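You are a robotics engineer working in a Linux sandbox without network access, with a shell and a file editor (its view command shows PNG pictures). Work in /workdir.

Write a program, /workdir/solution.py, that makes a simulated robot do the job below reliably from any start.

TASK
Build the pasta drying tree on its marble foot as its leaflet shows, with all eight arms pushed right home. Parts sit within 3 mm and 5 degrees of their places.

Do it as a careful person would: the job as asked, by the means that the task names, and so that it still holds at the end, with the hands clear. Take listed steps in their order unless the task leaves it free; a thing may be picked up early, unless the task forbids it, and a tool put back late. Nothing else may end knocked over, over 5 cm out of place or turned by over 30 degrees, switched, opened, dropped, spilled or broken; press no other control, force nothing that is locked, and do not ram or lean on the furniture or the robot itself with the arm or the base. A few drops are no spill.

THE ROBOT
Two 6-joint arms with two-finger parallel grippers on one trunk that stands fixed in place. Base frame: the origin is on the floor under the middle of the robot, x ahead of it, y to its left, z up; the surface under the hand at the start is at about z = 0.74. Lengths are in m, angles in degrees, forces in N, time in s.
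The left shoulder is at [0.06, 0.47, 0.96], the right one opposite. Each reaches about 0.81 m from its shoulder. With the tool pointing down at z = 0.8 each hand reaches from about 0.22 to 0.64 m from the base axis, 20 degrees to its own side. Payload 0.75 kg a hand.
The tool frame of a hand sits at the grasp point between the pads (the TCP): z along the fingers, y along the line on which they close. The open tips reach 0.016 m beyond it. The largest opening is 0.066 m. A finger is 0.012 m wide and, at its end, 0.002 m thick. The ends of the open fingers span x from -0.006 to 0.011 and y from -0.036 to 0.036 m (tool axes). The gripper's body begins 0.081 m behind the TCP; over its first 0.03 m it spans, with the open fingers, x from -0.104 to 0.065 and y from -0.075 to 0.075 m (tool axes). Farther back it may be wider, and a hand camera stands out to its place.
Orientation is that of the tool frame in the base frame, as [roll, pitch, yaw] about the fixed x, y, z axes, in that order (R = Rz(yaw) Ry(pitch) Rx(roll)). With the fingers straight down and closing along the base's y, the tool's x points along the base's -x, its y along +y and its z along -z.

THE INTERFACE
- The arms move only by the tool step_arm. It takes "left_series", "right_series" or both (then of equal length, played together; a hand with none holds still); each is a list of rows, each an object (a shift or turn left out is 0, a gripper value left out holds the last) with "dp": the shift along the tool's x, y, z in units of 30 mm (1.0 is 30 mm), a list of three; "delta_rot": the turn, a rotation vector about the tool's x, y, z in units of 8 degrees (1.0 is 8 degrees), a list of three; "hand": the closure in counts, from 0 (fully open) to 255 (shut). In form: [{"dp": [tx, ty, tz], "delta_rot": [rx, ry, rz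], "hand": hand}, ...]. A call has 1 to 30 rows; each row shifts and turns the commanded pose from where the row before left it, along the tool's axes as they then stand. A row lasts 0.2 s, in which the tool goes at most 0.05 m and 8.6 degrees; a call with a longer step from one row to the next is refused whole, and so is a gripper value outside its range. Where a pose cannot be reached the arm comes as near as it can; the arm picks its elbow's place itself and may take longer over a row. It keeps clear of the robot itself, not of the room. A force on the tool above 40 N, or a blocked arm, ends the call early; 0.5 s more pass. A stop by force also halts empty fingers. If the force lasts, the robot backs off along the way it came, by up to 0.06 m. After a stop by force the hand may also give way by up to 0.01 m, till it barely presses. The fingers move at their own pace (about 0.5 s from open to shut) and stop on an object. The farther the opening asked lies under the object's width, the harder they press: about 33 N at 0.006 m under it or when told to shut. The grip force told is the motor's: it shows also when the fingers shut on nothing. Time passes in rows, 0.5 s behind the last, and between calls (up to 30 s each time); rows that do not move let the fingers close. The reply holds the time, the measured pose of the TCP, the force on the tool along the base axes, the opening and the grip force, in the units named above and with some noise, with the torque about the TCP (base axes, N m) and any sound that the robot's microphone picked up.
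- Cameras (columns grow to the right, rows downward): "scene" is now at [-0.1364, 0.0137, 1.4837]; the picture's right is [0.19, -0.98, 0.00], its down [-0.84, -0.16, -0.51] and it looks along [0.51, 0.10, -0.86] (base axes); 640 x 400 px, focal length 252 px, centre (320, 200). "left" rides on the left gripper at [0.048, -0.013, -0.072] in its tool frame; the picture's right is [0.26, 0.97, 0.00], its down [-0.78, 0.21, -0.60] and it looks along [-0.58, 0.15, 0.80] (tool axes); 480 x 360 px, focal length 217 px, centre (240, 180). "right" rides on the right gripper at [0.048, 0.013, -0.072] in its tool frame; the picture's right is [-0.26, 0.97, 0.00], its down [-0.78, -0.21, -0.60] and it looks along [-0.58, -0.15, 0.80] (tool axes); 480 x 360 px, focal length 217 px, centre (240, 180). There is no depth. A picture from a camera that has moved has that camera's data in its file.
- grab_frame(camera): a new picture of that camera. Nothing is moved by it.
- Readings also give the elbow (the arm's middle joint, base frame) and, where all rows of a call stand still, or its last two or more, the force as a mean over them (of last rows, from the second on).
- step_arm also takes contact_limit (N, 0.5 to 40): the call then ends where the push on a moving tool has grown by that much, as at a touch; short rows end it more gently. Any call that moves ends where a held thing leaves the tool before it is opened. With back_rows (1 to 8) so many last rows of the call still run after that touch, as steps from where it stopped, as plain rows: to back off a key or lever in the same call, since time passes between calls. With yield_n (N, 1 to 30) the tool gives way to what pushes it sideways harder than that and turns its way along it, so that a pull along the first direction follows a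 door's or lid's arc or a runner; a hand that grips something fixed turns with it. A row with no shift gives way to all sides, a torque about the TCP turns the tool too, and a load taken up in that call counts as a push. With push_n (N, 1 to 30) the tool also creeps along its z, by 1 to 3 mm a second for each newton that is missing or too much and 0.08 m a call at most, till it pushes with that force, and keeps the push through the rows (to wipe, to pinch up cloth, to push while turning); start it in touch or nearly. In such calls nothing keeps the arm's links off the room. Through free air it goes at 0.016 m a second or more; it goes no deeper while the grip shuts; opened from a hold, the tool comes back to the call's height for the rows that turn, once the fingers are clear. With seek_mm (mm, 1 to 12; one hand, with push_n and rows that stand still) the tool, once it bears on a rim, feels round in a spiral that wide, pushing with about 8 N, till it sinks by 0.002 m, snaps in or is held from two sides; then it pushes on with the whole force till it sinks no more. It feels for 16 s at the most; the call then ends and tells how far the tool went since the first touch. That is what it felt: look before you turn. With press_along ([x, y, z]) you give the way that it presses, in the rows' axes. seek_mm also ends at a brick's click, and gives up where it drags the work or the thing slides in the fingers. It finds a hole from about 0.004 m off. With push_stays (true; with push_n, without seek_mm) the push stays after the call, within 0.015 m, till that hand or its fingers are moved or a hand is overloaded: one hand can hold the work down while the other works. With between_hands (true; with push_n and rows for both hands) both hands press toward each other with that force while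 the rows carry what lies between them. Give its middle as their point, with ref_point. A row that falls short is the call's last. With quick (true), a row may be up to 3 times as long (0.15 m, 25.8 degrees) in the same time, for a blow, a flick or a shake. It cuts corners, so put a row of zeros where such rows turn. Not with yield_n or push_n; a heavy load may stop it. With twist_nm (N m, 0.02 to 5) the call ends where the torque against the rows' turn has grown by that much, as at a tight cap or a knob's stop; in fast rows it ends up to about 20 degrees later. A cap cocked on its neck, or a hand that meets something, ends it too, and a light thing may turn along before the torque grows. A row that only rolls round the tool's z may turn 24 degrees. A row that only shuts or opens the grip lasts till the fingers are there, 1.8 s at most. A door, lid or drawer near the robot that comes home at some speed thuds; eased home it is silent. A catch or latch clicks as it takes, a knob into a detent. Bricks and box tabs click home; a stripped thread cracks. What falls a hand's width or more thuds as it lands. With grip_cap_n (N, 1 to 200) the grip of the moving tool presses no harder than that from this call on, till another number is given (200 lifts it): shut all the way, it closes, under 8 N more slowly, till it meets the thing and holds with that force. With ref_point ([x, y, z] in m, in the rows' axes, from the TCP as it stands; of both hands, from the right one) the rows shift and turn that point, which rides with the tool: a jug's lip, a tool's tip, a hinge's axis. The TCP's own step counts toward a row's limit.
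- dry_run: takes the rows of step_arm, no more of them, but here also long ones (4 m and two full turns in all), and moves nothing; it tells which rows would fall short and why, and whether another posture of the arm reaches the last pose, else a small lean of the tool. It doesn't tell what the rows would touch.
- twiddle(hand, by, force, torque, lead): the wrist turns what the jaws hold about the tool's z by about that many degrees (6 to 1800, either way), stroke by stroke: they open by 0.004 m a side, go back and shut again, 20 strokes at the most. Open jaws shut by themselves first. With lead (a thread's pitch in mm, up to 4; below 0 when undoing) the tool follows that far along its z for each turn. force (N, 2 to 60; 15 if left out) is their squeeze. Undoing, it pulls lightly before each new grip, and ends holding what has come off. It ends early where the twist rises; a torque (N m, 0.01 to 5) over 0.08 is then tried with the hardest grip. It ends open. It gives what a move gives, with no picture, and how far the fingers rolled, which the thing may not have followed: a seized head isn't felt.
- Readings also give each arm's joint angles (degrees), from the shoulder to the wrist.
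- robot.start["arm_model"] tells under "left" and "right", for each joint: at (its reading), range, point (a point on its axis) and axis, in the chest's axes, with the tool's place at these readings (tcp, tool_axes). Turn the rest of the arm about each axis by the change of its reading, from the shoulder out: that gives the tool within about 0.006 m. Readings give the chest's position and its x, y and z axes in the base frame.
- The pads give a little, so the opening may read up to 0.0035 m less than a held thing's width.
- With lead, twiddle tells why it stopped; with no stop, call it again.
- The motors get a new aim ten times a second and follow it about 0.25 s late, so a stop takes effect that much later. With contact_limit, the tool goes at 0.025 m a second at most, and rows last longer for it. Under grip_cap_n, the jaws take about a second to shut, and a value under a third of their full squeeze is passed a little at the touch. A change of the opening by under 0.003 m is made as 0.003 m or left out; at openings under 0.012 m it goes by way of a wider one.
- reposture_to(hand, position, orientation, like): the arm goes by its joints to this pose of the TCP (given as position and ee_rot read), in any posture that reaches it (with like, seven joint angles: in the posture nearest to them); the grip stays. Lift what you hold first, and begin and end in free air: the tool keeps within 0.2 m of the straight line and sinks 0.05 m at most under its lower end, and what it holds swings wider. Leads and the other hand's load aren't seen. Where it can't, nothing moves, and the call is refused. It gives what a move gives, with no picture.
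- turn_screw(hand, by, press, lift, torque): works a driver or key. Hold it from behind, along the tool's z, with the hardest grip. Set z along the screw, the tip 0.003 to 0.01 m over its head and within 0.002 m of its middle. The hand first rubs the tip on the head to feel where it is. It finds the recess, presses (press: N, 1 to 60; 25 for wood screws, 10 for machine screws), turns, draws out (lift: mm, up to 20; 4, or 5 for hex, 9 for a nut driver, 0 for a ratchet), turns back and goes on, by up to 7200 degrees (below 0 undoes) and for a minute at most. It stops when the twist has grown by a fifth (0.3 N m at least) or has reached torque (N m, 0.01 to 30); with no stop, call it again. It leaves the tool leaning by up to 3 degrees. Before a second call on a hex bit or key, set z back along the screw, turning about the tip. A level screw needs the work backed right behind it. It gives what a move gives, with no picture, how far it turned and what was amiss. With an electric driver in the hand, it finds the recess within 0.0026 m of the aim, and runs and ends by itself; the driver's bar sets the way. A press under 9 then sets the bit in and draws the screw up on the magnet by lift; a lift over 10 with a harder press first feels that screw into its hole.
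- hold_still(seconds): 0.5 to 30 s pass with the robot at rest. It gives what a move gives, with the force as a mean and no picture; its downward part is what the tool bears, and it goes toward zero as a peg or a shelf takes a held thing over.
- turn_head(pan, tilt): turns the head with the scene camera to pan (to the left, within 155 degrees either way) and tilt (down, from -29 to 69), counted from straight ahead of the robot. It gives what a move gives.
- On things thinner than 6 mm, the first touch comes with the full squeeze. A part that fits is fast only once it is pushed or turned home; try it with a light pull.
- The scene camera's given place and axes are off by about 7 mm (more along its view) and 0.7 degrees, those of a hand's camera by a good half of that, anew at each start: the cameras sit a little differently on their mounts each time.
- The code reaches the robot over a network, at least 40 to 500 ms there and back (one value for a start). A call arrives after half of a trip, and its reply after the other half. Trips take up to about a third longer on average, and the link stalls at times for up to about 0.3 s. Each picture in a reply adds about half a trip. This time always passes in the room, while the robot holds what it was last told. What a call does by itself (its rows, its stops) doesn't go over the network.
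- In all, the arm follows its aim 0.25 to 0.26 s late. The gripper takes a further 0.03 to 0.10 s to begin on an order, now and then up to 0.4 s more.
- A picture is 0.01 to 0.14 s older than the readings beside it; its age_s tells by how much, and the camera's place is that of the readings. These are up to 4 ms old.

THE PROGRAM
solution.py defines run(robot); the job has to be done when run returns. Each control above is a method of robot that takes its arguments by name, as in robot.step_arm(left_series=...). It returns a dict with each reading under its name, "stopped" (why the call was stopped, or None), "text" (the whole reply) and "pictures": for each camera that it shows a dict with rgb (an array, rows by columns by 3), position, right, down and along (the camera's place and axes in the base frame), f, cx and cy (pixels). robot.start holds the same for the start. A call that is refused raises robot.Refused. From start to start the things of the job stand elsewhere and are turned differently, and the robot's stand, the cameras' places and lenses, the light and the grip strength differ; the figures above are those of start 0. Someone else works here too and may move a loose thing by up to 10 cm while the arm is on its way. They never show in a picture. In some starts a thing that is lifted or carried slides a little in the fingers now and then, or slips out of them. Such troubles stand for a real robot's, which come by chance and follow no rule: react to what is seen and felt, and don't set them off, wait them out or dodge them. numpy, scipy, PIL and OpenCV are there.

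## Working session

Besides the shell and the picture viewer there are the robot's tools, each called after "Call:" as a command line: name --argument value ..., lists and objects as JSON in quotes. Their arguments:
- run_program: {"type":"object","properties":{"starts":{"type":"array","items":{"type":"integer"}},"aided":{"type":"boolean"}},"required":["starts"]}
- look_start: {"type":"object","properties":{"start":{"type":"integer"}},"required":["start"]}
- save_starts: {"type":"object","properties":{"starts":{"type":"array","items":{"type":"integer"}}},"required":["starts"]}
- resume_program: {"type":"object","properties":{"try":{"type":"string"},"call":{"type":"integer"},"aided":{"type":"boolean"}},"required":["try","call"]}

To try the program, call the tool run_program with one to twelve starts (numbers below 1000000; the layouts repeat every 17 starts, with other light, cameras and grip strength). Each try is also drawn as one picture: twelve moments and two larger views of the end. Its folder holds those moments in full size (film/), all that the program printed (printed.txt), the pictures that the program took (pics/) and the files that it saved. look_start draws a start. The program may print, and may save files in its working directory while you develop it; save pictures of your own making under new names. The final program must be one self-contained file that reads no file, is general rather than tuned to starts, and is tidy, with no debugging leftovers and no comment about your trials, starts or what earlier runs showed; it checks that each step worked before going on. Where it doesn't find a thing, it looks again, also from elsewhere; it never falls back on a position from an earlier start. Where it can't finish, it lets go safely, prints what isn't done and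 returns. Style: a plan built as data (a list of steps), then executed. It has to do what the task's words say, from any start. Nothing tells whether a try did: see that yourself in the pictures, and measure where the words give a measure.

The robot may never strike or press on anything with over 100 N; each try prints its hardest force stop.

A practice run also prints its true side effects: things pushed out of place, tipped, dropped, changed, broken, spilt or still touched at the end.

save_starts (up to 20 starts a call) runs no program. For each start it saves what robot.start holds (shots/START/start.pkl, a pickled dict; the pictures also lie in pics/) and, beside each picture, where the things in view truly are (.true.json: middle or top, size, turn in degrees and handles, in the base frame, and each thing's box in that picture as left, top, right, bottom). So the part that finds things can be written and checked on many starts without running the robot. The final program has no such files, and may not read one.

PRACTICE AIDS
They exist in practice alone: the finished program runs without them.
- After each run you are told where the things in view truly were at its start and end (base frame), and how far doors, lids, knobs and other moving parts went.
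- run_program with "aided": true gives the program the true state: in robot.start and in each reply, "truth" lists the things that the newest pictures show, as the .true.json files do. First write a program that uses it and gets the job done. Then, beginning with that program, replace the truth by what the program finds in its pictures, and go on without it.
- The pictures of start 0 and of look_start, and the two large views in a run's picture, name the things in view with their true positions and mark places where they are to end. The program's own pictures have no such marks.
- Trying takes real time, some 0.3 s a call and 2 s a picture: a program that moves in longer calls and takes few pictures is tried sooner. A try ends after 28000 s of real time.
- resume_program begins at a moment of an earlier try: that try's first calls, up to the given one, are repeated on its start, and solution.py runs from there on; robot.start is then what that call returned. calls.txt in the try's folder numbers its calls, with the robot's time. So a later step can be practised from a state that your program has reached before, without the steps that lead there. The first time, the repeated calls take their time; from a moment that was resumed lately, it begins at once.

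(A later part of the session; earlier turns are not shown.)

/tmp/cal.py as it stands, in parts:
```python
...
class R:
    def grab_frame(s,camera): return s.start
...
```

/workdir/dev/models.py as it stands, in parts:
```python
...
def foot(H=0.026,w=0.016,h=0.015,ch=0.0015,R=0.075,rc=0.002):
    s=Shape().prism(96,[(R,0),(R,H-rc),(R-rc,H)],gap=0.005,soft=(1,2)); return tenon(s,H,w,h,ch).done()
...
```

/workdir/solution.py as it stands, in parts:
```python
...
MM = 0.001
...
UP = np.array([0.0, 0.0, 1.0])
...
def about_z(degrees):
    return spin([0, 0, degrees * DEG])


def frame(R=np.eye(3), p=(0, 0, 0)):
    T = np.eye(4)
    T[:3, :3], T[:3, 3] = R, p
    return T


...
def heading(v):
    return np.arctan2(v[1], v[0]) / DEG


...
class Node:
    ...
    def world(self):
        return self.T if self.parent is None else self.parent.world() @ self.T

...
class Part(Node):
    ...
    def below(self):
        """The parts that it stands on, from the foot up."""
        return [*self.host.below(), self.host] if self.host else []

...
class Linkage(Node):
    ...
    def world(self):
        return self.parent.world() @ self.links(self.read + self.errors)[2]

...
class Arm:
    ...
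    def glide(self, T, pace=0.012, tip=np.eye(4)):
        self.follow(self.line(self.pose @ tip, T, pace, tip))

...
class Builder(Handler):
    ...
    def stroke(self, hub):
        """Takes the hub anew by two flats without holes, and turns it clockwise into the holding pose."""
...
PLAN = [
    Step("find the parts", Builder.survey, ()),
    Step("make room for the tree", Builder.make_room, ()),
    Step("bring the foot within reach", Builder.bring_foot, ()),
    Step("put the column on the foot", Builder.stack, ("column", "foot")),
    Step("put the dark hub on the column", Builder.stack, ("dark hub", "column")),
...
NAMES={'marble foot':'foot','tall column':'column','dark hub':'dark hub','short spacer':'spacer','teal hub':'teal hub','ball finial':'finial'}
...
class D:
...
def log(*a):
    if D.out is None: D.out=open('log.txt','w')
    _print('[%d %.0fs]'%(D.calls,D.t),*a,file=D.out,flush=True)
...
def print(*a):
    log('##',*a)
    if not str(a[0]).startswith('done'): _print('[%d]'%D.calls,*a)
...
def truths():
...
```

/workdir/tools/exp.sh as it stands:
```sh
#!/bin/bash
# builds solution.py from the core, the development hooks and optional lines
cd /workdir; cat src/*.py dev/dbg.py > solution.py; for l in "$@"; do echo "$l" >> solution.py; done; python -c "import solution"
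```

View /tmp/m.png

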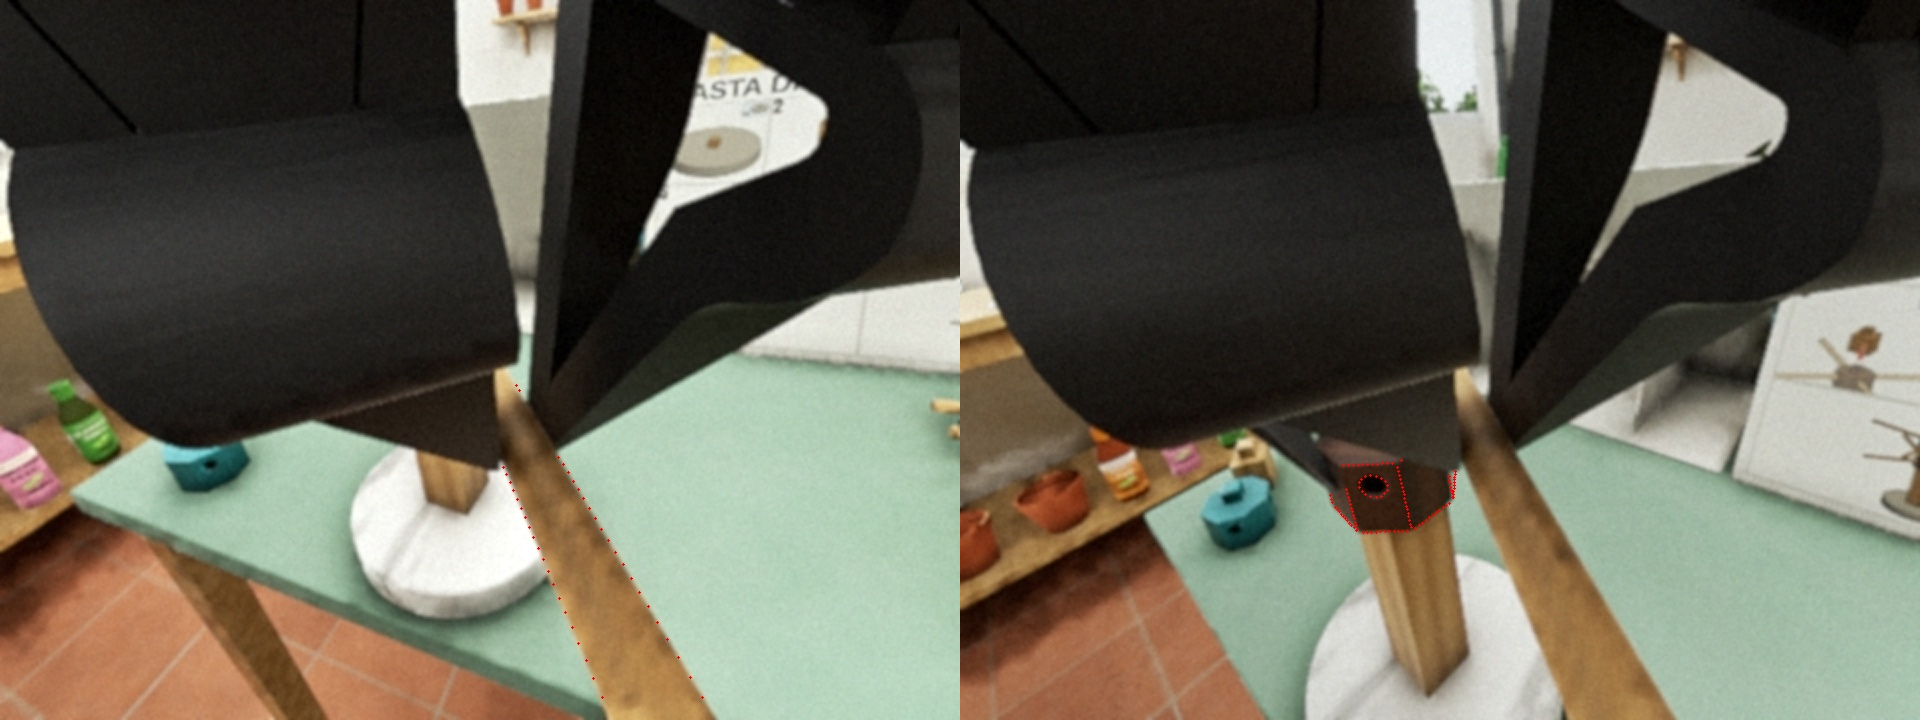

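```bash
cd /workdir; for s in 0 1 5; do echo == $s; grep -A32 -m1 "GRASPED right arm" runs/020_start$s/log.txt | cut -c1-200; done
```

```text
== 0
[123 282s]   GRASPED right arm 5 w 8.6 tilt 25 [-0.2  0.   0.6  0.   0.1  0. ] q [  25.   18.  136.   51.   31. -121.]
[127 293s]  pic 38 right
[127 293s]      track arm 5 OK 0.90/87 0.96/94 [ 6.9  4.9 -5.2 -0.2  0.2 -0.2]
[127 293s]      track dark hub OK 0.75/40 0.90/39 [ 0.6 -0.2  1.7 -0.3 -0.3 -0.2]
[127 293s]      track foot OK 0.50/46 0.91/45 [ 6.   0.9  0.4  0.  -0.3  1.9]
[128 296s]    settle right 1 [ 0.3 -0.9 -1.4 -0.6 -0.   0.3]
[129 296s]  pic 39 left
[129 296s]      track dark hub OK 0.85/211 0.88/211 [ 0.6  2.1  0.9  0.8 -0.6  5.5]
[129 296s]      track arm 5 OK 0.91/23 [-2.3 -0.3  0.7 -0.1 -0.   0. ]
[130 299s]    settle right 1 [-0.5 -0.6 -0.8 -0.1  0.2  0.1]
[131 299s]  pic 40 right
[131 299s]      track arm 5 OK 0.95/94 0.96/94 [ 0.5  0.4 -0.1  0.  -0.1 -0.1]
[131 299s]      track dark hub OK 0.98/50 [-0.1  0.8  0.1  0.  -0.2 -0. ]
[131 299s]      track foot OK 0.98/49 [-0.   0.3  0.2 -0.  -0.2  0.2]
[135 306s]    settle right 4 [ 0.   0.3  0.4 -0.  -0.1  0.1]
[136 308s]    push right [-1.6 -0.5 -0.7 -0.1 -0.   0.1] F [-10.  -12.3  -1. ] other [ 1.7  1.7 -0.1] dq10 [ 2 -1  3 -2  0  1] [-1  1 -1  1  1 -1] off [ 0.2 -0.8 19.9]
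[137 313s]    rock right [-0.3 -0.3 -0.4 -0.1 -0.   0. ] F [ -6.8 -12.9  -1.6] other [-1.3 -1.1  0.2] dq10 [ 1  0  0 -1  1  1] [ 1  1 -1  1  1 -1] off [ 0.3  0.2 17.1]
[138 314s]    push right [ 0.2 -0.2 -1.2 -0.1  0.  -0. ] F [ -7.6 -10.1  -1.8] other [-0.  -0.   0.1] dq10 [0 1 0 0 0 1] [-1  1 -1  1  1 -1] off [ 1.3  0.3 10.8]
[139 317s]    push right [-0.2 -1.1 -1.5 -0.2  0.  -0.1] F [ -8.8 -13.8  -2. ] other [ 1.4  0.9 -0. ] dq10 [ 0  0  2 -2  1  2] [-1  1 -1  1  1 -1] off [ 1.3  0.2 -0.7]
[140 317s]  pic 41 right
[140 317s]      track arm 5 OK 0.91/80 0.96/81 [ 0.2  0.   0.3  0.4 -0.4 -0.2]
[140 317s]      track dark hub OK 0.98/53 [ 0.2 -0.2  0.1  0.1 -0.2 -0.1]
[140 317s]   PRESSED arm 5 [ 0.8  0.1 -0.9  0.3  0.1  0.1]
[144 323s]  pic 42 right
[144 323s]      track dark hub OK 0.95/138 [ 0.9  0.1  0.7  0.2 -0.3 -0.2]
[144 323s]      track arm 5 OK 0.96/136 [-0.6  1.1  0.9  0.2  0.8 -1. ]
[144 323s]   PROUD arm 5 -0.5 [ 1.2 -1.1 -0.5  0.9  1.3 -0.6] foot [425, -3, 760] y180 t0 | column [425, -3, 838] y178 t0 | dark hub [424, -3, 923] y-2 t1 | d22
[144 323s] ## done: push arm 1 of 4 home in the dark hub
[151 343s]  pic 43 left
[151 343s]      track dark hub OK 0.94/238 [-0.4  1.2  0.2  0.1  0.   4. ]
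[151 343s]      track column OK 1.00/31 [ 0.  -0.  -0.   0.   0.   0.3]
[151 343s]      truth foot [425, -3, 760] y180 t0 | column [425, -3, 838] y178 t0 | dark hub [425, -3, 921] y-2 t0 | d22
[153 347s]    settle left 2 [-1.  -0.5 -0.3 -0.  -0.1 -0.2]
== 1
[142 285s]   GRASPED right arm 4 w 8.6 tilt 25 [-1.5 -0.   0.5 -0.  -0.1 -0. ] q [  13.   23.  126.   39.   38. -123.]
[146 295s]  pic 32 right
[146 295s]      track arm 4 OK 0.88/65 0.92/66 [ 0.5  0.2 -1.7  1.2 -1.6  0.4]
[146 295s]      track dark hub OK 0.91/34 [ 0.1  0.2  0.2  0.5  0.  -0.2]
[146 295s]      track foot OK 0.89/36 [ 2.   1.7  0.3  0.2 -0.1  0.3]
[147 298s]    settle right 1 [-1.5 -0.  -1.9 -0.3  0.1  0.2]
[148 298s]  pic 33 left
[148 298s]      track dark hub OK 0.90/211 0.91/211 [ 0.3  0.4  1.   0.  -0.1  2.7]
[148 298s]      track arm 4 OK 0.65/17 0.65/17 [-2.3 -0.4  0.1  0.  -0.2 -0. ]
[152 305s]    settle right 4 [-0.7 -1.4 -2.7 -0.3  0.   0. ]
[153 305s]  pic 34 right
[153 305s]      track arm 4 OK 0.91/65 0.95/64 [ 0.7  0.5 -0.3  0.3 -0.2  0. ]
[153 305s]      track dark hub OK 0.86/37 [ 0.   0.1 -0.3 -0.  -0.   0. ]
[153 305s]      track foot OK 1.00/44 [-0.1  0.2  0.1  0.1 -0.  -0. ]
[157 311s]    settle right 4 [-0.3  0.2 -0.2 -0.   0.1  0.2]
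[158 313s]    push right [-0.2  0.8  0.7  0.2 -0.1 -0.3] F [-10.9 -14.5  -2.6] other [ 0.8  0.6 -0.1] dq10 [ 2  0  0 -2 -1  6] [-1  1 -1  1  1 -1] off [-0.6 -1.1 16.7]
[159 314s]    push right [-0.3  0.7  0.4  0.3  0.  -0.2] F [-10.9 -13.9  -3.3] other [0. 0. 0.] dq10 [ 1  0  1  0 -3  3] [-1  1 -1  1  1 -1] off [-0.2 -1.1 10.8]
[160 316s]    push right [-0.7 -0.2 -0.   0.2  0.2 -0.2] F [-12.4 -16.2  -2.4] other [ 1.   0.5 -0.2] dq10 [ 0 -1  2  2 -1  2] [-1  1 -1  1  1 -1] off [-0.3 -1.1 -1.3]
[161 318s]    push right [-2.  -2.  -1.6 -0.2  0.4 -0.2] F [-15.  -20.   -2.3] other [1.1 1.  0.4] dq10 [ 1 -2  3  2  3  1] [-1  1 -1  1  1 -1] off [ 1.1 -1.  -1.5]
[162 322s]    rock right [-1.9 -1.2 -3.1 -0.6  0.6 -0.3] F [-15.5 -19.6  -0.3] other [0.5 0.5 0.3] dq10 [ 1  2 -2  1  9  3] [-1  1 -1  1  1 -1] off [ 2.4 -1.8 -1.5]
[163 322s]  pic 35 right
[163 322s]      track arm 4 OK 0.82/66 0.85/67 [ 0.1 -0.2 -0.1  0.6 -0.6 -0.3]
[163 322s]      track dark hub OK 0.91/55 [-0.   0.4 -0.1  0.   0.   0.2]
[163 322s]   PRESSED arm 4 [ 2.4 -1.7 -1.   1.4  0.1  0.2]
[167 327s]  pic 36 right
[167 327s]      track dark hub OK 0.88/113 [ 0.  -0.  -0.1  0.1 -0.3  0.1]
[167 327s]      track arm 4 OK 0.81/134 [-0.6  2.4  0.3  0.1  0.3 -1.8]
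[167 327s]   PROUD arm 4 -1.2 [ 1.7 -1.8 -1.2  1.5  1.6 -0.3] foot [428, -15, 760] y177 t0 | column [429, -15, 839] y-3 t1 | dark hub [429, -16, 924] y176 t0 | d22
[167 327s] ## done: push arm 1 of 4 home in the dark hub
[174 345s]  pic 37 left
[174 345s]      track dark hub OK 0.93/236 [ 0.4  0.9 -0.4  0.   0.2  2.9]
[174 345s]      track column OK 1.00/49 [ 0.1 -0.6 -0.  -0.2 -0.   0.3]
[174 345s]      truth foot [428, -15, 760] y177 t0 | column [428, -15, 839] y-4 t0 | dark hub [428, -15, 921] y176 t0 | d21
== 5
[172 338s]   GRASPED right arm 7 w 8.5 tilt 35 [1.3 0.1 0.3 0.  0.2 0.1] q [  32.   23.  135.   91.   29. -136.]
[176 350s]  pic 41 right
[176 350s]      track arm 7 OK 0.98/93 0.98/93 [ 0.8  0.4 -0.7  0.5 -0.8  0. ]
[176 350s]      track dark hub OK 0.79/28 0.80/30 [ 0.6 -0.2  1.1 -0.2  0.   0.4]
[176 350s]      track foot OK 1.00/34 [-1.2  2.8  0.3  0.3  0.2 -0.2]
[177 352s]    settle right 1 [ 1.6 -1.3 -1.3 -0.  -0.1 -0.2]
[178 352s]  pic 42 left
[178 352s]      track dark hub OK 0.86/210 0.85/210 [ 0.1  0.9  1.7  0.6  0.  -0.4]
[178 352s]      track arm 7 OK 0.83/29 [-1.  -0.1 -0.9 -0.1  0.1 -0.1]
[179 355s]    settle right 1 [ 0.8  0.4 -0.2 -0.1 -0.1  0.3]
[180 355s]  pic 43 right
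[180 355s]      track arm 7 OK 0.99/93 0.99/93 [ 0.4  0.2  0.3  0.1 -0.2 -0.1]
[180 355s]      track dark hub OK 0.83/41 [ 0.  -0.3 -0.1  0.1 -0.  -0. ]
[180 355s]      track foot OK 1.00/35 [ 0.1  0.1 -0.1  0.1 -0.  -0.5]
[181 357s]    settle right 1 [ 0.4  0.6 -0.   0.  -0.1  0.1]
[182 358s]    push right [0.5 0.3 0.5 0.2 0.1 0. ] F [ -5.9 -15.7  -1.7] other [0. 0. 0.] dq10 [-2 -1  0  4 -2 -4] [-1  1 -1  1  1 -1] off [-0.5  0.2 15.4]
[183 360s]    push right [-0.2  0.1  0.6 -0.  -0.  -0. ] F [ -7.3 -16.3  -1.7] other [ 0.  -0.   0.1] dq10 [ 0  0 -1  0  1  0] [-1  1 -1  1  1 -1] off [-0.5 -0.2 10.1]
[184 362s]    push right [-1.7 -0.7  0.5  0.1  0.2 -0.2] F [-10.1 -19.8  -2.2] other [ 1.8  1.5 -0.1] dq10 [ 2 -2  2  0  1  4] [-1  1 -1  1  1 -1] off [-0.7 -0.9  0.2]
[185 362s]  pic 44 right
[185 362s]      track arm 7 OK 0.95/80 0.96/80 [ 0.1  0.   0.2  0.  -0.1 -0.1]
[185 362s]      track dark hub OK 0.90/21 [-0.1  0.1  0.  -0.  -0.   0. ]
[185 362s]   PRESSED arm 7 [-0.9 -0.8  0.2  0.5 -0.1 -0.1]
[189 367s]  pic 45 right
[189 367s]      track dark hub OK 0.96/141 [-0.1 -0.  -0.4 -0.   0.   0.1]
[189 367s]      track arm 7 OK 0.99/136 [-1.   0.7  0.4  0.3  0.3 -1. ]
[189 367s]   PROUD arm 7 0.2 [ 1.6 -1.   0.2  0.8  1.6 -0.4] foot [372, 32, 760] y172 t0 | column [374, 32, 839] y-8 t2 | dark hub [376, 31, 923] y-98 t1 | d22
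[189 367s] ## done: push arm 1 of 4 home in the dark hub
[196 386s]  pic 46 left
[196 386s]      track dark hub OK 0.93/240 [ 0.4  2.9 -0.7 -0.4 -0.8  2. ]
[196 386s]      track column OK 1.00/28 [ 0.1 -0.8 -0.  -0.3 -0.   0.3]
[196 386s]      truth foot [372, 32, 760] y172 t0 | column [372, 32, 839] y-9 t0 | dark hub [372, 32, 922] y-99 t0 | d22
[198 390s]    settle left 2 [ 0.3  0.   0.3 -0.1  0.1 -0.1]
[200 393s]   GRASPED left dark hub w 55.4 tilt 41 [ 2.6  0.  -0.4  0.   0.3 -0. ] q [-66.  25.  89.  44.  53. -79.]
```

```bash
cd /workdir; python -c "
import cv2,numpy as np
def im(s,n): return cv2.resize(cv2.imread('runs/020_start%d/fit%03d.jpg'%(s,n)),None,fx=0.67,fy=0.67,interpolation=cv2.INTER_AREA)
a=[np.hstack([im(s,n+k) for k in range(3)]) for s,n in ((0,38),(1,32),(5,41))]
cv2.imwrite('/tmp/m.png',np.vstack(a))"
```

```text
(no output)
```

View /tmp/m.png

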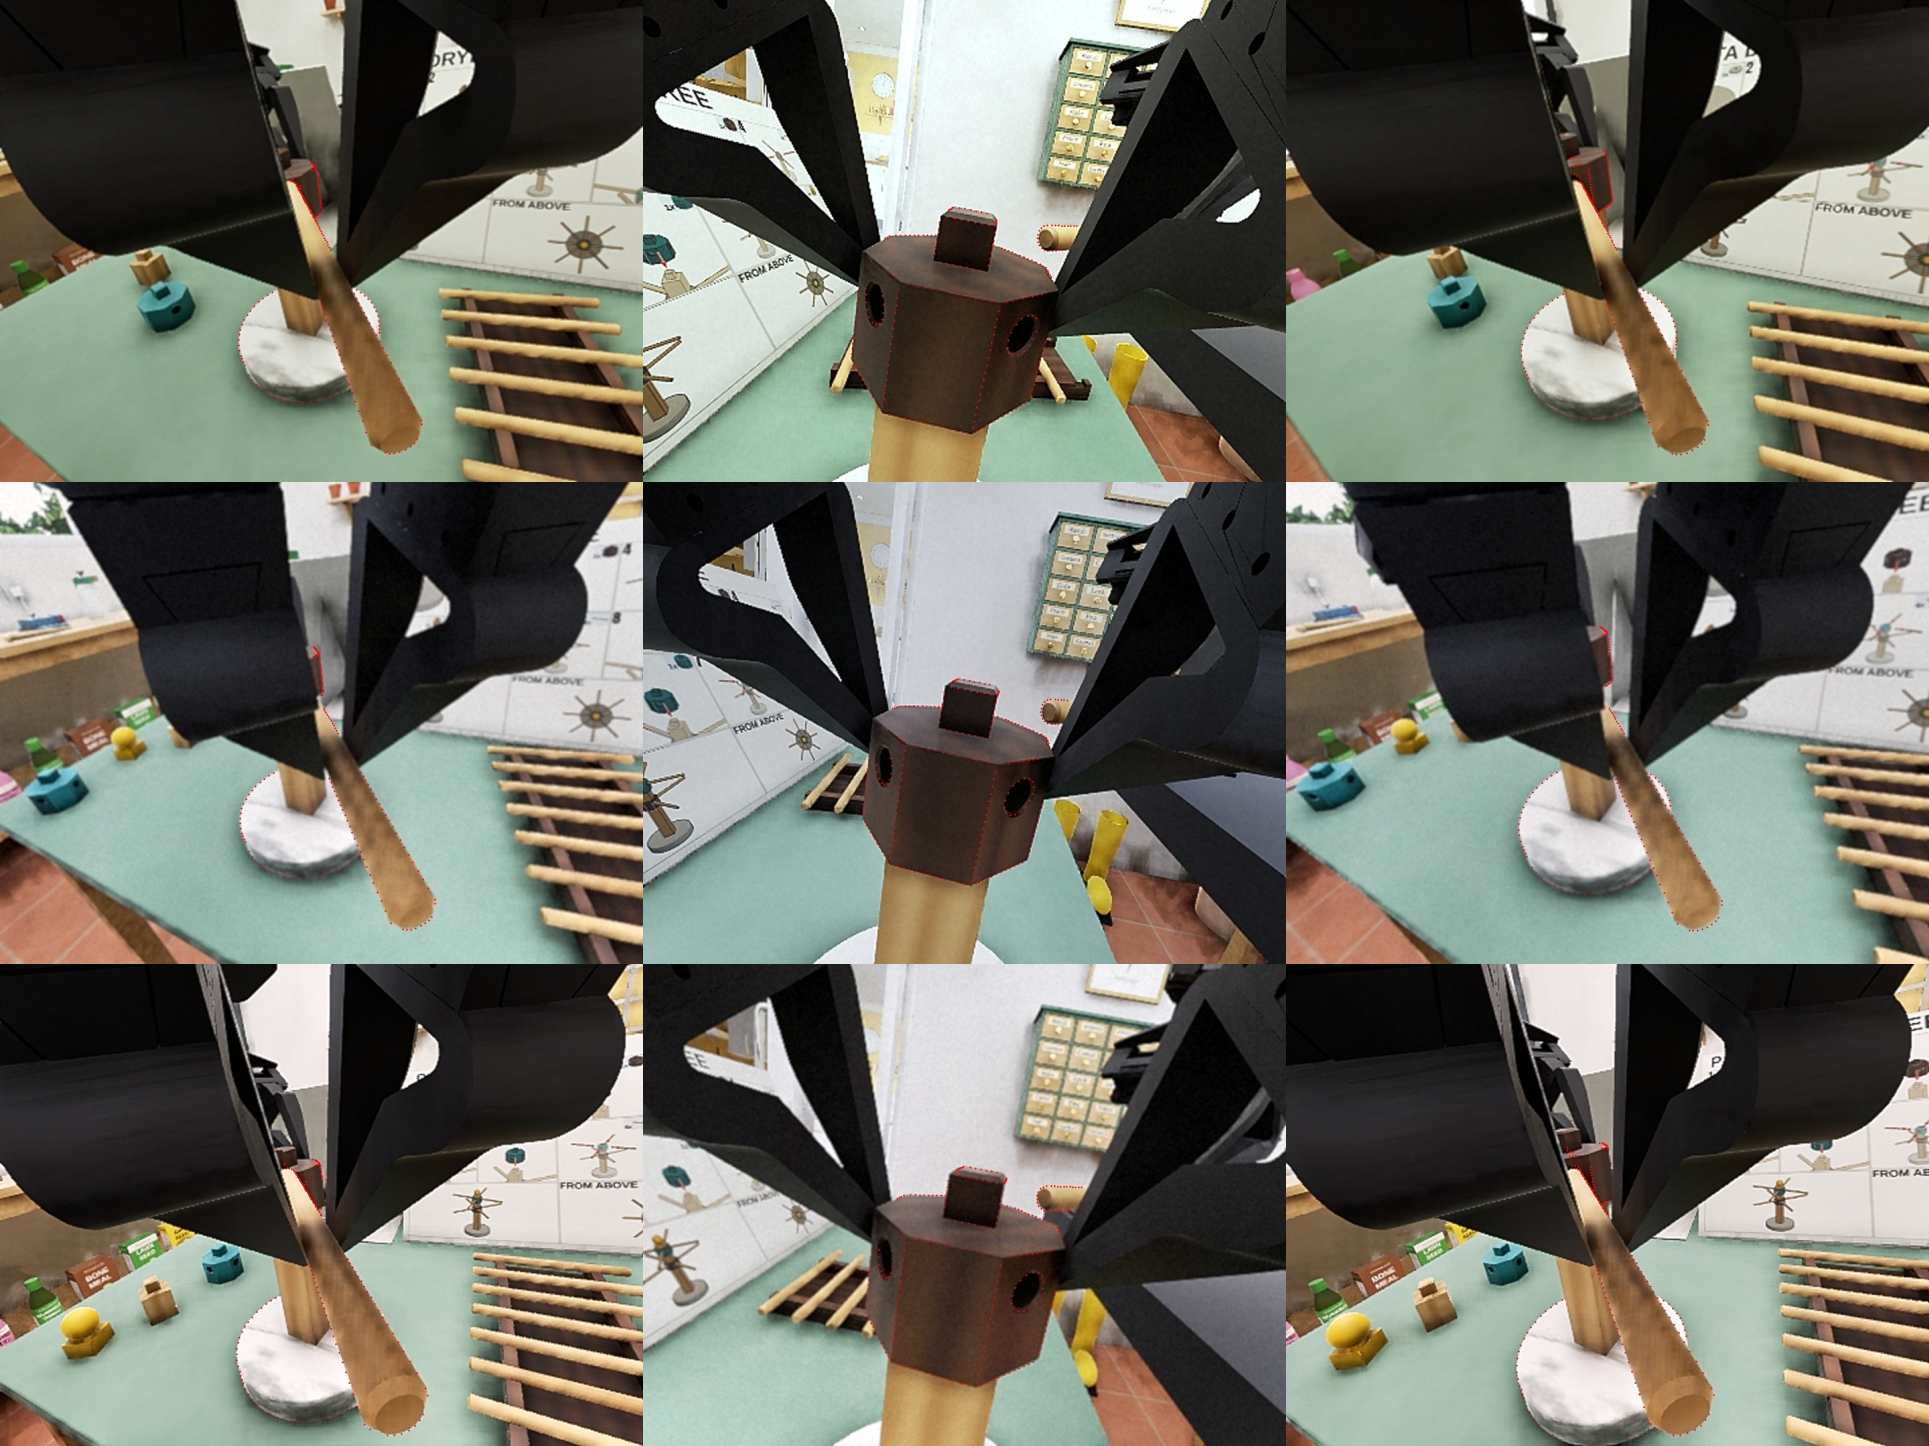

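```bash
cd /workdir; for s in 0 1 5; do echo == $s; grep "PROUD\|truth\|##" runs/020_start$s/log.txt | sed -e 's/foot \[[^]]*\]/f/; s/column \[[^]]*\]/c/; s/dark hub \[[^]]*\]/D/; s/spacer \[[^]]*\]/s/; s/teal hub \[[^]]*\]/T/; s/finial \[[^]]*\]/F/' | grep -A100 "put the dark hub" | grep -v "done: push" | cut -c1-230; done
```

```text
== 0
[106 246s] ## done: put the dark hub on the column
[107 246s]      truth f y-101 t0 | c y-100 t0 | D y80 t0
[144 323s]   PROUD arm 5 -0.5 [ 1.2 -1.1 -0.5  0.9  1.3 -0.6] f y180 t0 | c y178 t0 | D y-2 t1 | d22
[151 343s]      truth f y180 t0 | c y178 t0 | D y-2 t0 | d22
[183 408s]   PROUD arm 8 -1.0 [ 1.6 -0.8 -1.   0.7  1.6 -0.4] f y96 t0 | c y95 t0 | D y-86 t1 | d21 | d22
[190 427s]      truth f y96 t0 | c y95 t0 | D y-86 t0 | d21 | d21
[220 488s]   PROUD arm 6 -0.8 [ 0.9 -1.  -0.8  0.8  1.1 -0.6] f y8 t0 | c y7 t0 | D y-174 t1 | d21 | d21 | d22
[227 507s]      truth f y8 t0 | c y7 t0 | D y-174 t0 | d21 | d21 | d22
[269 605s] ## trouble (push arm 4 of 4 home in the dark hub): the arm 7 does not go into its fit
[286 631s]   PROUD arm 7 -0.2 [ 1.5 -0.5 -0.2  0.4  1.5 -0.3] f y-88 t0 | c y-88 t1 | D y91 t1 | d22 | d22 | d20 | d22
[293 645s]      truth f y-88 t0 | c y-88 t0 | D y93 t0 | d22 | d22 | d22 | d22
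[293 645s] ## done: square up the tree under the dark hub
[315 685s]   PROUD spacer 0.7 [-0.2 -0.1  0.7 -1.  -0.2  0.2] f y-88 t0 | c y-88 t0 | D y93 t0 | s y-177 t0 | d22 | d22 | d21 | d22
[315 685s] ## done: put the spacer on the dark hub
[338 731s]   PROUD teal hub 0.3 [-0.1  0.   0.3  0.3 -0.2 -0.5] f y-88 t0 | c y-88 t0 | D y93 t0 | s y-177 t0 | T y93 t0 | d22 | d22 | d22 | d22
[338 731s] ## done: put the teal hub on the spacer
[339 731s]      truth f y-88 t0 | c y-88 t0 | D y93 t0 | s y-177 t0 | T y93 t0 | d22 | d22 | d22 | d22
[377 810s]   PROUD arm 4 1.0 [ 0.7 -0.5  1.   0.4  1.  -0.4] f y-129 t0 | c y-131 t0 | D y47 t0 | s y135 t0 | T y44 t0 | d21 | d22 | d22 | d22 | d22
[384 830s]      truth f y-129 t0 | c y-130 t0 | D y48 t0 | s y137 t0 | T y46 t0 | d21 | d22 | d22 | d22 | d22
[415 899s] ## trouble (push arm 2 of 4 home in the teal hub): the arm 1 does not go into its fit
[433 927s]   PROUD arm 1 1.4 [ 0.4 -0.2  1.4  0.3  0.7 -0.2] f y146 t0 | c y145 t1 | D y-37 t1 | s y51 t1 | T y-41 t1 | d20 | d21 | d21 | d21 | d22 | d21
[440 946s]      truth f y146 t0 | c y145 t0 | D y-36 t0 | s y52 t0 | T y-39 t0 | d21 | d21 | d21 | d21 | d22 | d22
[472 1014s]   PROUD arm 3 -0.1 [ 0.5 -0.5 -0.1  0.3  0.8 -0.7] f y55 t0 | c y53 t0 | D y-129 t0 | s y-41 t1 | T y-132 t1 | d19 | d20 | d20 | d21 | d22 | d22 | d22
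[479 1034s]      truth f y55 t0 | c y53 t0 | D y-128 t0 | s y-39 t0 | T y-130 t0 | d20 | d20 | d20 | d21 | d22 | d22 | d22
[512 1101s]   PROUD arm 2 0.5 [ 0.5 -0.3  0.5  0.3  0.8 -0.4] f y-31 t0 | c y-32 t0 | D y145 t0 | s y-128 t1 | T y141 t1 | d19 | d20 | d20 | d20 | d21 | d21 | d21 | d22
[519 1116s]      truth f y-31 t0 | c y-32 t0 | D y147 t0 | s y-124 t0 | T y145 t0 | d19 | d20 | d20 | d22 | d22 | d21 | d21 | d23
[519 1116s] ## done: square up the tree under the teal hub
[522 1126s] ## trouble (put the finial on the teal hub): the finial was not seen where it should be
[550 1184s]   PROUD finial 0.7 [-0.2 -0.4 -1.3  3.9  0.3  0.4] f y-31 t0 | c y-32 t0 | D y148 t0 | s y-124 t0 | T y145 t0 | F y-125 t0 | d19 | d20 | d20 | d22 | d21 | d21 | d22 | d23
[550 1184s] ## done: put the finial on the teal hub
[551 1190s] ## calls 551 pics 127 cpu 66
== 1
[122 248s] ## done: put the dark hub on the column
[123 248s]      truth f y-119 t0 | c y61 t0 | D y-120 t0
[167 327s]   PROUD arm 4 -1.2 [ 1.7 -1.8 -1.2  1.5  1.6 -0.3] f y177 t0 | c y-3 t1 | D y176 t0 | d22
[174 345s]      truth f y177 t0 | c y-4 t0 | D y176 t0 | d21
[213 414s]   PROUD arm 8 -1.1 [ 1.5 -1.2 -1.1  1.   1.5 -0.3] f y91 t0 | c y-89 t1 | D y91 t1 | d22 | d22
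[220 432s]      truth f y91 t0 | c y-89 t0 | D y90 t0 | d22 | d22
[257 500s]   PROUD arm 1 -0.2 [ 1.3 -0.7 -0.2  0.6  1.4 -0.2] f y3 t0 | c y-177 t1 | D y3 t1 | d22 | d22 | d23
[264 518s]      truth f y3 t0 | c y-177 t0 | D y3 t0 | d22 | d22 | d22
[296 576s]   PROUD arm 7 -0.8 [ 1.1 -0.8 -0.8  0.8  1.2 -0.3] f y-86 t0 | c y94 t1 | D y-87 t1 | d22 | d22 | d21 | d22
[303 588s]      truth f y-86 t0 | c y95 t0 | D y-84 t0 | d21 | d22 | d21 | d22
[303 588s] ## done: square up the tree under the dark hub
[331 637s]   PROUD spacer 0.6 [-0.1 -0.   0.6 -0.4  0.  -0.1] f y-86 t0 | c y95 t0 | D y-84 t0 | s y-84 t0 | d21 | d22 | d21 | d22
[331 637s] ## done: put the spacer on the dark hub
[360 687s]   PROUD teal hub -0.1 [-0.   0.  -0.1 -0.1 -0.1 -0.3] f y-86 t0 | c y95 t0 | D y-84 t0 | s y-84 t0 | T y6 t0 | d21 | d22 | d22 | d22
[360 687s] ## done: put the teal hub on the spacer
[361 687s]      truth f y-86 t0 | c y95 t0 | D y-84 t0 | s y-84 t0 | T y6 t0 | d21 | d22 | d22 | d22
[396 753s]   PROUD arm 6 0.9 [ 0.6 -0.2  0.9  0.3  0.8  0.2] f y-132 t0 | c y47 t0 | D y-135 t0 | s y-137 t0 | T y-48 t0 | d21 | d22 | d22 | d22 | d22
[403 770s]      truth f y-132 t0 | c y47 t0 | D y-134 t0 | s y-136 t0 | T y-47 t0 | d21 | d22 | d22 | d21 | d22
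[437 833s]   PROUD arm 5 0.6 [ 0.2 -0.7  0.6  0.5  0.5  0.3] f y146 t0 | c y-35 t1 | D y142 t1 | s y140 t2 | T y-132 t2 | d20 | d21 | d21 | d20 | d22 | d22
[444 851s]      truth f y146 t0 | c y-35 t0 | D y143 t0 | s y142 t0 | T y-129 t0 | d20 | d21 | d22 | d21 | d21 | d21
[482 923s]   PROUD arm 3 0.5 [ 0.2 -1.3  0.5  1.   0.4  0.1] f y60 t0 | c y-122 t0 | D y56 t1 | s y54 t2 | T y142 t2 | d19 | d21 | d21 | d21 | d22 | d21 | d21
[487 932s]      truth f y60 t0 | c y-121 t0 | D y57 t0 | s y56 t0 | T y146 t0 | d20 | d20 | d21 | d21 | d21 | d21 | d22
[498 949s]      truth f y55 t0 | c y-126 t0 | D y53 t0 | s y52 t0 | T y140 t0 | d20 | d21 | d21 | d21 | d21 | d22 | d22
[512 976s]      truth f y52 t0 | c y-130 t0 | D y49 t0 | s y47 t0 | T y136 t0 | d20 | d21 | d21 | d21 | d21 | d22 | d22
[533 1024s] ## trouble (push arm 4 of 4 home in the teal hub): the teal hub was not seen where it should be
[537 1035s] ## trouble (push arm 4 of 4 home in the teal hub): the teal hub was not seen where it should be
[555 1064s]   PROUD arm 2 -1.2 [ 0.7  0.5 -1.2 -0.3  0.9  0.1] f y-35 t0 | c y144 t0 | D y-38 t0 | s y-41 t1 | T y47 t1 | d19 | d20 | d20 | d20 | d20 | d22 | d22 | d21
[562 1076s]      truth f y-35 t0 | c y144 t0 | D y-35 t0 | s y-35 t0 | T y54 t0 | d19 | d20 | d20 | d19 | d20 | d22 | d22 | d21
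[562 1076s] ## done: square up the tree under the teal hub
[599 1147s]   PROUD finial 3.4 [-0.1  2.1  0.5  4.9  0.5  0.3] f y-35 t0 | c y145 t0 | D y-35 t0 | s y-35 t0 | T y55 t0 | F y56 t0 | d19 | d20 | d20 | d20 | d20 | d21 | d22 | d22
[599 1147s] ## trouble (put the finial on the teal hub): the finial is not quite home
[601 1151s]      truth f y-35 t0 | c y145 t0 | D y-35 t0 | s y-35 t0 | T y55 t0 | F y56 t0 | d19 | d20 | d20 | d20 | d20 | d21 | d22 | d22
[604 1155s]      truth f y-35 t0 | c y145 t0 | D y-35 t0 | s y-35 t0 | T y55 t0 | F y56 t0 | d19 | d20 | d20 | d20 | d20 | d21 | d22 | d22
[614 1172s]   PROUD finial 1.2 [-0.3  0.3 -0.3  3.4  1.  -0.5] f y-35 t0 | c y145 t0 | D y-35 t0 | s y-35 t0 | T y55 t0 | F y55 t0 | d19 | d20 | d20 | d20 | d20 | d21 | d21 | d22
[614 1172s] ## done: put the finial on the teal hub
[615 1178s] ## calls 615 pics 123 cpu 52
== 5
[155 309s] ## done: put the dark hub on the column
[156 309s]      truth f y180 t0 | c y1 t0 | D y-89 t0
[189 367s]   PROUD arm 7 0.2 [ 1.6 -1.   0.2  0.8  1.6 -0.4] f y172 t0 | c y-8 t2 | D y-98 t1 | d22
[196 386s]      truth f y172 t0 | c y-9 t0 | D y-99 t0 | d22
[230 450s]   PROUD arm 8 -0.4 [ 1.4 -0.6 -0.4  0.4  1.5 -0.3] f y91 t0 | c y-90 t1 | D y180 t0 | d22 | d22
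[237 469s]      truth f y91 t0 | c y-90 t0 | D y180 t0 | d22 | d22
[271 531s]   PROUD arm 6 -0.0 [ 0.9 -0.5 -0.   0.5  1.1 -0.8] f y5 t0 | c y-176 t1 | D y93 t1 | d22 | d22 | d22
[278 549s]      truth f y5 t0 | c y-175 t0 | D y93 t0 | d22 | d22 | d22
[322 634s]   PROUD arm 5 0.1 [ 0.9 -0.7  0.1  0.5  1.1 -0.4] f y-85 t0 | c y94 t1 | D y3 t1 | d21 | d21 | d22 | d22
[329 646s]      truth f y-85 t0 | c y94 t0 | D y4 t0 | d21 | d21 | d22 | d22
[329 646s] ## done: square up the tree under the dark hub
[357 705s]   PROUD spacer 0.4 [-0.2  0.1  0.4  0.1 -0.5  0. ] f y-85 t0 | c y94 t0 | D y4 t0 | s y-86 t0 | d21 | d21 | d21 | d22
[357 705s] ## done: put the spacer on the dark hub
[386 752s]   PROUD teal hub -0.6 [-0.1 -0.  -0.6  0.1  0.8 -0. ] f y-85 t0 | c y94 t0 | D y4 t0 | s y-86 t0 | T y94 t0 | d21 | d21 | d21 | d22
[386 752s] ## done: put the teal hub on the spacer
[388 755s]      truth f y-85 t0 | c y94 t0 | D y4 t0 | s y-86 t0 | T y94 t0 | d21 | d21 | d21 | d22
[421 816s]   PROUD arm 4 0.8 [ 0.8 -1.   0.8  0.8  1.  -0.5] f y-132 t0 | c y47 t0 | D y-45 t0 | s y-138 t0 | T y41 t0 | d21 | d22 | d21 | d21 | d21
[428 835s]      truth f y-132 t0 | c y47 t0 | D y-44 t0 | s y-135 t0 | T y45 t0 | d21 | d22 | d21 | d21 | d22
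[458 892s]   PROUD arm 2 1.0 [ 0.5  0.   1.   0.   0.8 -0.7] f y147 t0 | c y-34 t0 | D y-126 t0 | s y141 t1 | T y-41 t1 | d20 | d21 | d22 | d21 | d21 | d23
[465 910s]      truth f y147 t0 | c y-34 t0 | D y-125 t0 | s y144 t0 | T y-36 t0 | d20 | d21 | d21 | d20 | d22 | d22
[501 974s]   PROUD arm 3 0.6 [ 0.7 -0.8  0.6  0.6  0.9 -0.7] f y62 t0 | c y-119 t0 | D y148 t0 | s y55 t1 | T y-126 t1 | d18 | d20 | d21 | d21 | d21 | d21 | d22
[506 984s]      truth f y62 t0 | c y-119 t0 | D y150 t0 | s y61 t0 | T y-118 t0 | d19 | d20 | d21 | d21 | d21 | d21 | d22
[517 1002s]      truth f y59 t0 | c y-122 t0 | D y147 t0 | s y57 t0 | T y-123 t0 | d19 | d20 | d20 | d22 | d22 | d22 | d22
[531 1028s]      truth f y53 t0 | c y-128 t0 | D y141 t0 | s y50 t0 | T y-131 t0 | d19 | d20 | d21 | d22 | d22 | d22 | d22
[572 1104s]   PROUD arm 1 0.7 [ 0.8  0.8  0.7 -0.8  0.9 -0.6] f y-33 t0 | c y146 t0 | D y53 t1 | s y-40 t1 | T y139 t1 | d19 | d20 | d19 | d21 | d22 | d21 | d22 | d22
[579 1118s]      truth f y-33 t0 | c y146 t0 | D y56 t0 | s y-35 t0 | T y144 t0 | d19 | d20 | d19 | d20 | d22 | d22 | d21 | d21
[579 1118s] ## done: square up the tree under the teal hub
[605 1170s]   PROUD finial -1.2 [-0.   0.1 -1.2 -0.4  1.6  1.3] f y-33 t0 | c y146 t0 | D y56 t0 | s y-34 t0 | T y145 t0 | F y55 t0 | d19 | d20 | d19 | d21 | d22 | d21 | d21 | d21
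[605 1170s] ## done: put the finial on the teal hub
[606 1175s] ## calls 606 pics 125 cpu 59
```

```bash
cd /workdir; ls runs/020_start1/state*; cat > dev/e10.py <<'EOF'
def depths(self,tag):
    self.robot.grab_frame(camera='scene')
    A=np.array([t['centre'] for t in D.truth if t['name']=='drying arm' and 0.88<t['centre'][2]<0.96])*1000
    c=A.mean(0); T={NAMES.get(t['name'],t['name']):t for t in D.truth}
    log('DEPTH',tag,len(A),'mean %.2f'%(103-np.hypot(*(A-c)[:,:2].T).mean()),'z %.1f'%c[2],truths())
def turn2(self,hub,degrees,pace,dz):
    at=self.foot.at+UP*(sum(p.shape.height for p in hub.below())+dz*MM)
    self.left.glide(frame(about_z(heading(hub.world()[:3,0])+degrees),at),pace,hub.T)
def creep(self,*a):
    hub=self.parts['teal hub']; depths(self,'start')
    self.stroke(hub); depths(self,'stroke')
    s=1
    for pace,dz in ((0.004,-1.5),(0.012,3),(0.027,-1.5),(0.012,-6),(0.012,-1.5),(0.004,3)):
        for k in range(3):
            turn2(self,hub,80*s,pace,dz); s=-s; depths(self,(pace,dz,k))
    raise RuntimeError('end')
PLAN[12]=PLAN[12]._replace(action=creep)
for k,st in enumerate(PLAN):
    if st.words=='push arm 1 of 4 home in the teal hub': assert k==12
EOF
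tools/exp.sh "D.resume='/workdir/runs/020_start1/state0360.pkl'"; cat dev/e10.py >> solution.py; python -c "
import solution
print([ (k,s.words) for k,s in enumerate(solution.PLAN)])"
```

```text
runs/020_start1/state0000.pkl
runs/020_start1/state0020.pkl
runs/020_start1/state0042.pkl
runs/020_start1/state0062.pkl
runs/020_start1/state0093.pkl
runs/020_start1/state0122.pkl
runs/020_start1/state0167.pkl
runs/020_start1/state0213.pkl
runs/020_start1/state0257.pkl
runs/020_start1/state0296.pkl
runs/020_start1/state0303.pkl
runs/020_start1/state0331.pkl
runs/020_start1/state0360.pkl
runs/020_start1/state0396.pkl
runs/020_start1/state0437.pkl
runs/020_start1/state0482.pkl
runs/020_start1/state0533.pkl
runs/020_start1/state0537.pkl
runs/020_start1/state0555.pkl
runs/020_start1/state0562.pkl
runs/020_start1/state0599.pkl
[(0, 'find the parts'), (1, 'make room for the tree'), (2, 'bring the foot within reach'), (3, 'put the column on the foot'), (4, 'put the dark hub on the column'), (5, 'push arm 1 of 4 home in the dark hub'), (6, 'push arm 2 of 4 home in the dark hub'), (7, 'push arm 3 of 4 home in the dark hub'), (8, 'push arm 4 of 4 home in the dark hub'), (9, 'square up the tree under the dark hub'), (10, 'put the spacer on the dark hub'), (11, 'put the teal hub on the spacer'), (12, 'push arm 1 of 4 home in the teal hub'), (13, 'push arm 2 of 4 home in the teal hub'), (14, 'push arm 3 of 4 home in the teal hub'), (15, 'push arm 4 of 4 home in the teal hub'), (16, 'square up the tree under the teal hub'), (17, 'put the finial on the teal hub')]
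```

Call:
resume_program --try "020_start1" --call 360 --aided true

```text
start 1: the program ran to its end; ended at 871 s after 58 calls; force stops 0; side effects: pt hub teal is still touched; picture: runs/021_start1/film.png
truly, at the start (base frame, m): marble foot middle [0.497, -0.041, 0.76], turned -116.0 degrees; tall column middle [0.452, 0.168, 0.812], turned 16.0 degrees; dark hub middle [0.373, 0.223, 0.765], turned 135.0 degrees; short spacer middle [0.511, 0.271, 0.767], turned -82.0 degrees; teal hub middle [0.346, -0.082, 0.765], turned 19.0 degrees; ball finial middle [0.452, 0.345, 0.766], turned 19.0 degrees; drying arm middle [0.364, -0.307, 0.761], turned 0.0 degrees; drying arm middle [0.398, -0.302, 0.761], turned 0.0 degrees; drying arm middle [0.433, -0.297, 0.761], turned 0.0 degrees; drying arm middle [0.468, -0.291, 0.761], turned 0.0 degrees; drying arm middle [0.502, -0.286, 0.761], turned 0.0 degrees; drying arm middle [0.537, -0.281, 0.761], turned 0.0 degrees; drying arm middle [0.571, -0.276, 0.761], turned 0.0 degrees; drying arm middle [0.606, -0.271, 0.761], turned 0.0 degrees; arm rest middle [0.485, -0.289, 0.75], turned -82.0 degrees
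truly, at the end (base frame, m): marble foot middle [0.433, 0.048, 0.761], turned -145.0 degrees; tall column middle [0.433, 0.045, 0.84], turned 35.0 degrees; dark hub middle [0.432, 0.038, 0.925], turned -145.0 degrees; short spacer middle [0.432, 0.029, 0.967], turned -147.0 degrees; teal hub middle [0.431, 0.017, 1.008], turned -57.0 degrees; ball finial middle [0.452, 0.345, 0.766], turned 19.0 degrees; drying arm middle [0.418, -0.044, 0.909], turned 88.0 degrees; drying arm middle [0.516, 0.022, 0.919], turned 102.0 degrees; drying arm middle [0.45, 0.122, 0.935], turned 92.0 degrees; drying arm middle [0.347, 0.05, 0.923], turned 74.0 degrees; drying arm middle [0.502, -0.286, 0.761], turned -169.0 degrees; drying arm middle [0.536, -0.281, 0.761], turned -169.0 degrees; drying arm middle [0.571, -0.276, 0.761], turned -170.0 degrees; drying arm middle [0.605, -0.271, 0.761], turned -170.0 degrees; arm rest middle [0.484, -0.289, 0.75], turned -82.0 degrees; leaflet middle [0.749, -0.22, 0.873], turned -90.0 degrees
[418] Traceback (most recent call last):
  File "solution.py", line 1966, in run
    step.action(builder, *step.arguments); finished.add(step); print("done:", step.words)
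    ~~~~~~~~~~~^^^^^^^^^^^^^^^^^^^^^^^^^^
  File "solution.py", line 1991, in creep
    raise RuntimeError('end')
RuntimeError: end

[418] calls 418 pics 1 cpu 1
```

```bash
cd /workdir; grep "DEPTH\|TURNED\|##" runs/021_start1/log.txt | sed -e 's/foot \[[^]]*\]/f/; s/column \[[^]]*\]/c/; s/spacer \[[^]]*\]/s/; s/finial \[[^]]*\]/F/' | cut -c1-250
```

```text
[361 0s] DEPTH start 4 mean 21.79 z 919.0 f y-86 t0 | c y95 t0 | dark hub [424, -12, 921] y-84 t0 | s y-84 t0 | teal hub [424, -12, 997] y6 t0 | d21 | d22 | d22 | d22
[368 700s]   TURNED -61 -59.4 F [-0.9  1.5  0.4] [422.5  -9.1 739.8]
[369 702s]   TURNED 2 3.0 F [ 9.2 -7.4  3.9] [422.5  -9.1 739.8]
[370 702s] DEPTH stroke 4 mean 21.13 z 919.5 f y-130 t0 | c y49 t0 | dark hub [426, -11, 922] y-133 t1 | s y-136 t0 | teal hub [426, -12, 998] y-48 t0 | d21 | d22 | d21 | d21
[374 718s] DEPTH (0.004, -1.5, 0) 4 mean 21.23 z 919.0 f y-72 t0 | c y110 t0 | dark hub [421, -12, 922] y-67 t0 | s y-63 t1 | teal hub [421, -12, 998] y28 t1 | d21 | d21 | d20 | d22
[378 735s] DEPTH (0.004, -1.5, 1) 4 mean 21.22 z 919.2 f y-130 t0 | c y49 t0 | dark hub [427, -8, 922] y-135 t0 | s y-139 t1 | teal hub [429, -8, 998] y-50 t1 | d21 | d21 | d21 | d22
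[382 752s] DEPTH (0.004, -1.5, 2) 4 mean 21.06 z 919.0 f y-73 t0 | c y109 t0 | dark hub [423, -12, 922] y-68 t0 | s y-63 t1 | teal hub [422, -13, 998] y28 t1 | d21 | d21 | d21 | d21
[384 758s] DEPTH (0.012, 3, 0) 4 mean 20.72 z 919.2 f y-129 t0 | c y49 t0 | dark hub [428, -7, 922] y-133 t0 | s y-137 t1 | teal hub [429, -8, 998] y-49 t1 | d20 | d21 | d21 | d21
[386 765s] DEPTH (0.012, 3, 1) 4 mean 20.41 z 919.2 f y-72 t0 | c y109 t0 | dark hub [421, -11, 922] y-68 t1 | s y-65 t1 | teal hub [422, -12, 1000] y26 t1 | d20 | d21 | d20 | d20
[388 771s] DEPTH (0.012, 3, 2) 4 mean 19.99 z 919.2 f y-130 t0 | c y49 t0 | dark hub [428, -6, 922] y-134 t0 | s y-138 t1 | teal hub [428, -7, 999] y-49 t1 | d20 | d20 | d20 | d20
[390 775s] DEPTH (0.027, -1.5, 0) 4 mean 18.97 z 919.0 f y-88 t0 | c y94 t0 | dark hub [416, -9, 921] y-83 t0 | s y-79 t0 | teal hub [416, -8, 999] y13 t0 | d19 | d19 | d18 | d19
[392 779s] DEPTH (0.027, -1.5, 1) 4 mean 18.95 z 919.5 f y-128 t0 | c y51 t1 | dark hub [428, 8, 922] y-132 t2 | s y-135 t3 | teal hub [431, 5, 999] y-46 t3 | d19 | d19 | d19 | d19
[394 782s] DEPTH (0.027, -1.5, 2) 4 mean 18.34 z 919.0 f y-83 t0 | c y98 t0 | dark hub [403, -5, 922] y-79 t1 | s y-75 t2 | teal hub [404, -7, 998] y17 t2 | d18 | d19 | d19 | d18
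[396 789s] DEPTH (0.012, -6, 0) 4 mean 18.19 z 919.2 f y-135 t0 | c y44 t1 | dark hub [429, 16, 922] y-139 t2 | s y-143 t2 | teal hub [431, 14, 999] y-55 t2 | d20 | d18 | d18 | d18
[398 795s] DEPTH (0.012, -6, 1) 4 mean 18.14 z 920.0 f y-75 t0 | c y105 t3 | dark hub [398, -2, 923] y-72 t4 | s y-68 t4 | teal hub [403, -5, 999] y24 t4 | d19 | d18 | d18 | d18
[400 801s] DEPTH (0.012, -6, 2) 4 mean 17.99 z 920.0 f y-138 t0 | c y42 t3 | dark hub [433, 21, 923] y-140 t4 | s y-144 t5 | teal hub [434, 15, 999] y-56 t5 | d20 | d18 | d17 | d18
[402 808s] DEPTH (0.012, -1.5, 0) 4 mean 17.77 z 920.5 f y-72 t0 | c y108 t3 | dark hub [392, -2, 924] y-71 t6 | s y-68 t8 | teal hub [401, -6, 1000] y24 t8 | d19 | d18 | d18 | d17
[404 814s] DEPTH (0.012, -1.5, 1) 4 mean 17.99 z 921.2 f y-141 t0 | c y39 t3 | dark hub [433, 28, 924] y-142 t8 | s y-145 t9 | teal hub [433, 16, 1001] y-56 t9 | d19 | d18 | d18 | d17
[406 821s] DEPTH (0.012, -1.5, 2) 4 mean 17.78 z 921.8 f y-70 t0 | c y110 t3 | dark hub [385, 1, 925] y-71 t9 | s y-70 t13 | teal hub [400, -5, 1002] y22 t13 | d20 | d17 | d17 | d17
[410 837s] DEPTH (0.004, 3, 0) 4 mean 17.83 z 921.8 f y-144 t0 | c y36 t3 | dark hub [432, 33, 925] y-144 t8 | s y-147 t11 | teal hub [432, 18, 1004] y-57 t11 | d20 | d17 | d17 | d16
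[414 854s] DEPTH (0.004, 3, 1) 4 mean 17.89 z 922.2 f y-71 t1 | c y109 t3 | dark hub [384, 7, 925] y-71 t9 | s y-70 t15 | teal hub [401, -3, 1007] y23 t14 | d20 | d18 | d17 | d17
[418 871s] DEPTH (0.004, 3, 2) 4 mean 17.90 z 921.5 f y-145 t0 | c y35 t3 | dark hub [432, 38, 925] y-145 t9 | s y-147 t16 | teal hub [431, 17, 1008] y-57 t16 | d20 | d17 | d17 | d17
[418 871s] ## Traceback (most recent call last):
[418 871s] ## calls 418 pics 1 cpu 1
```

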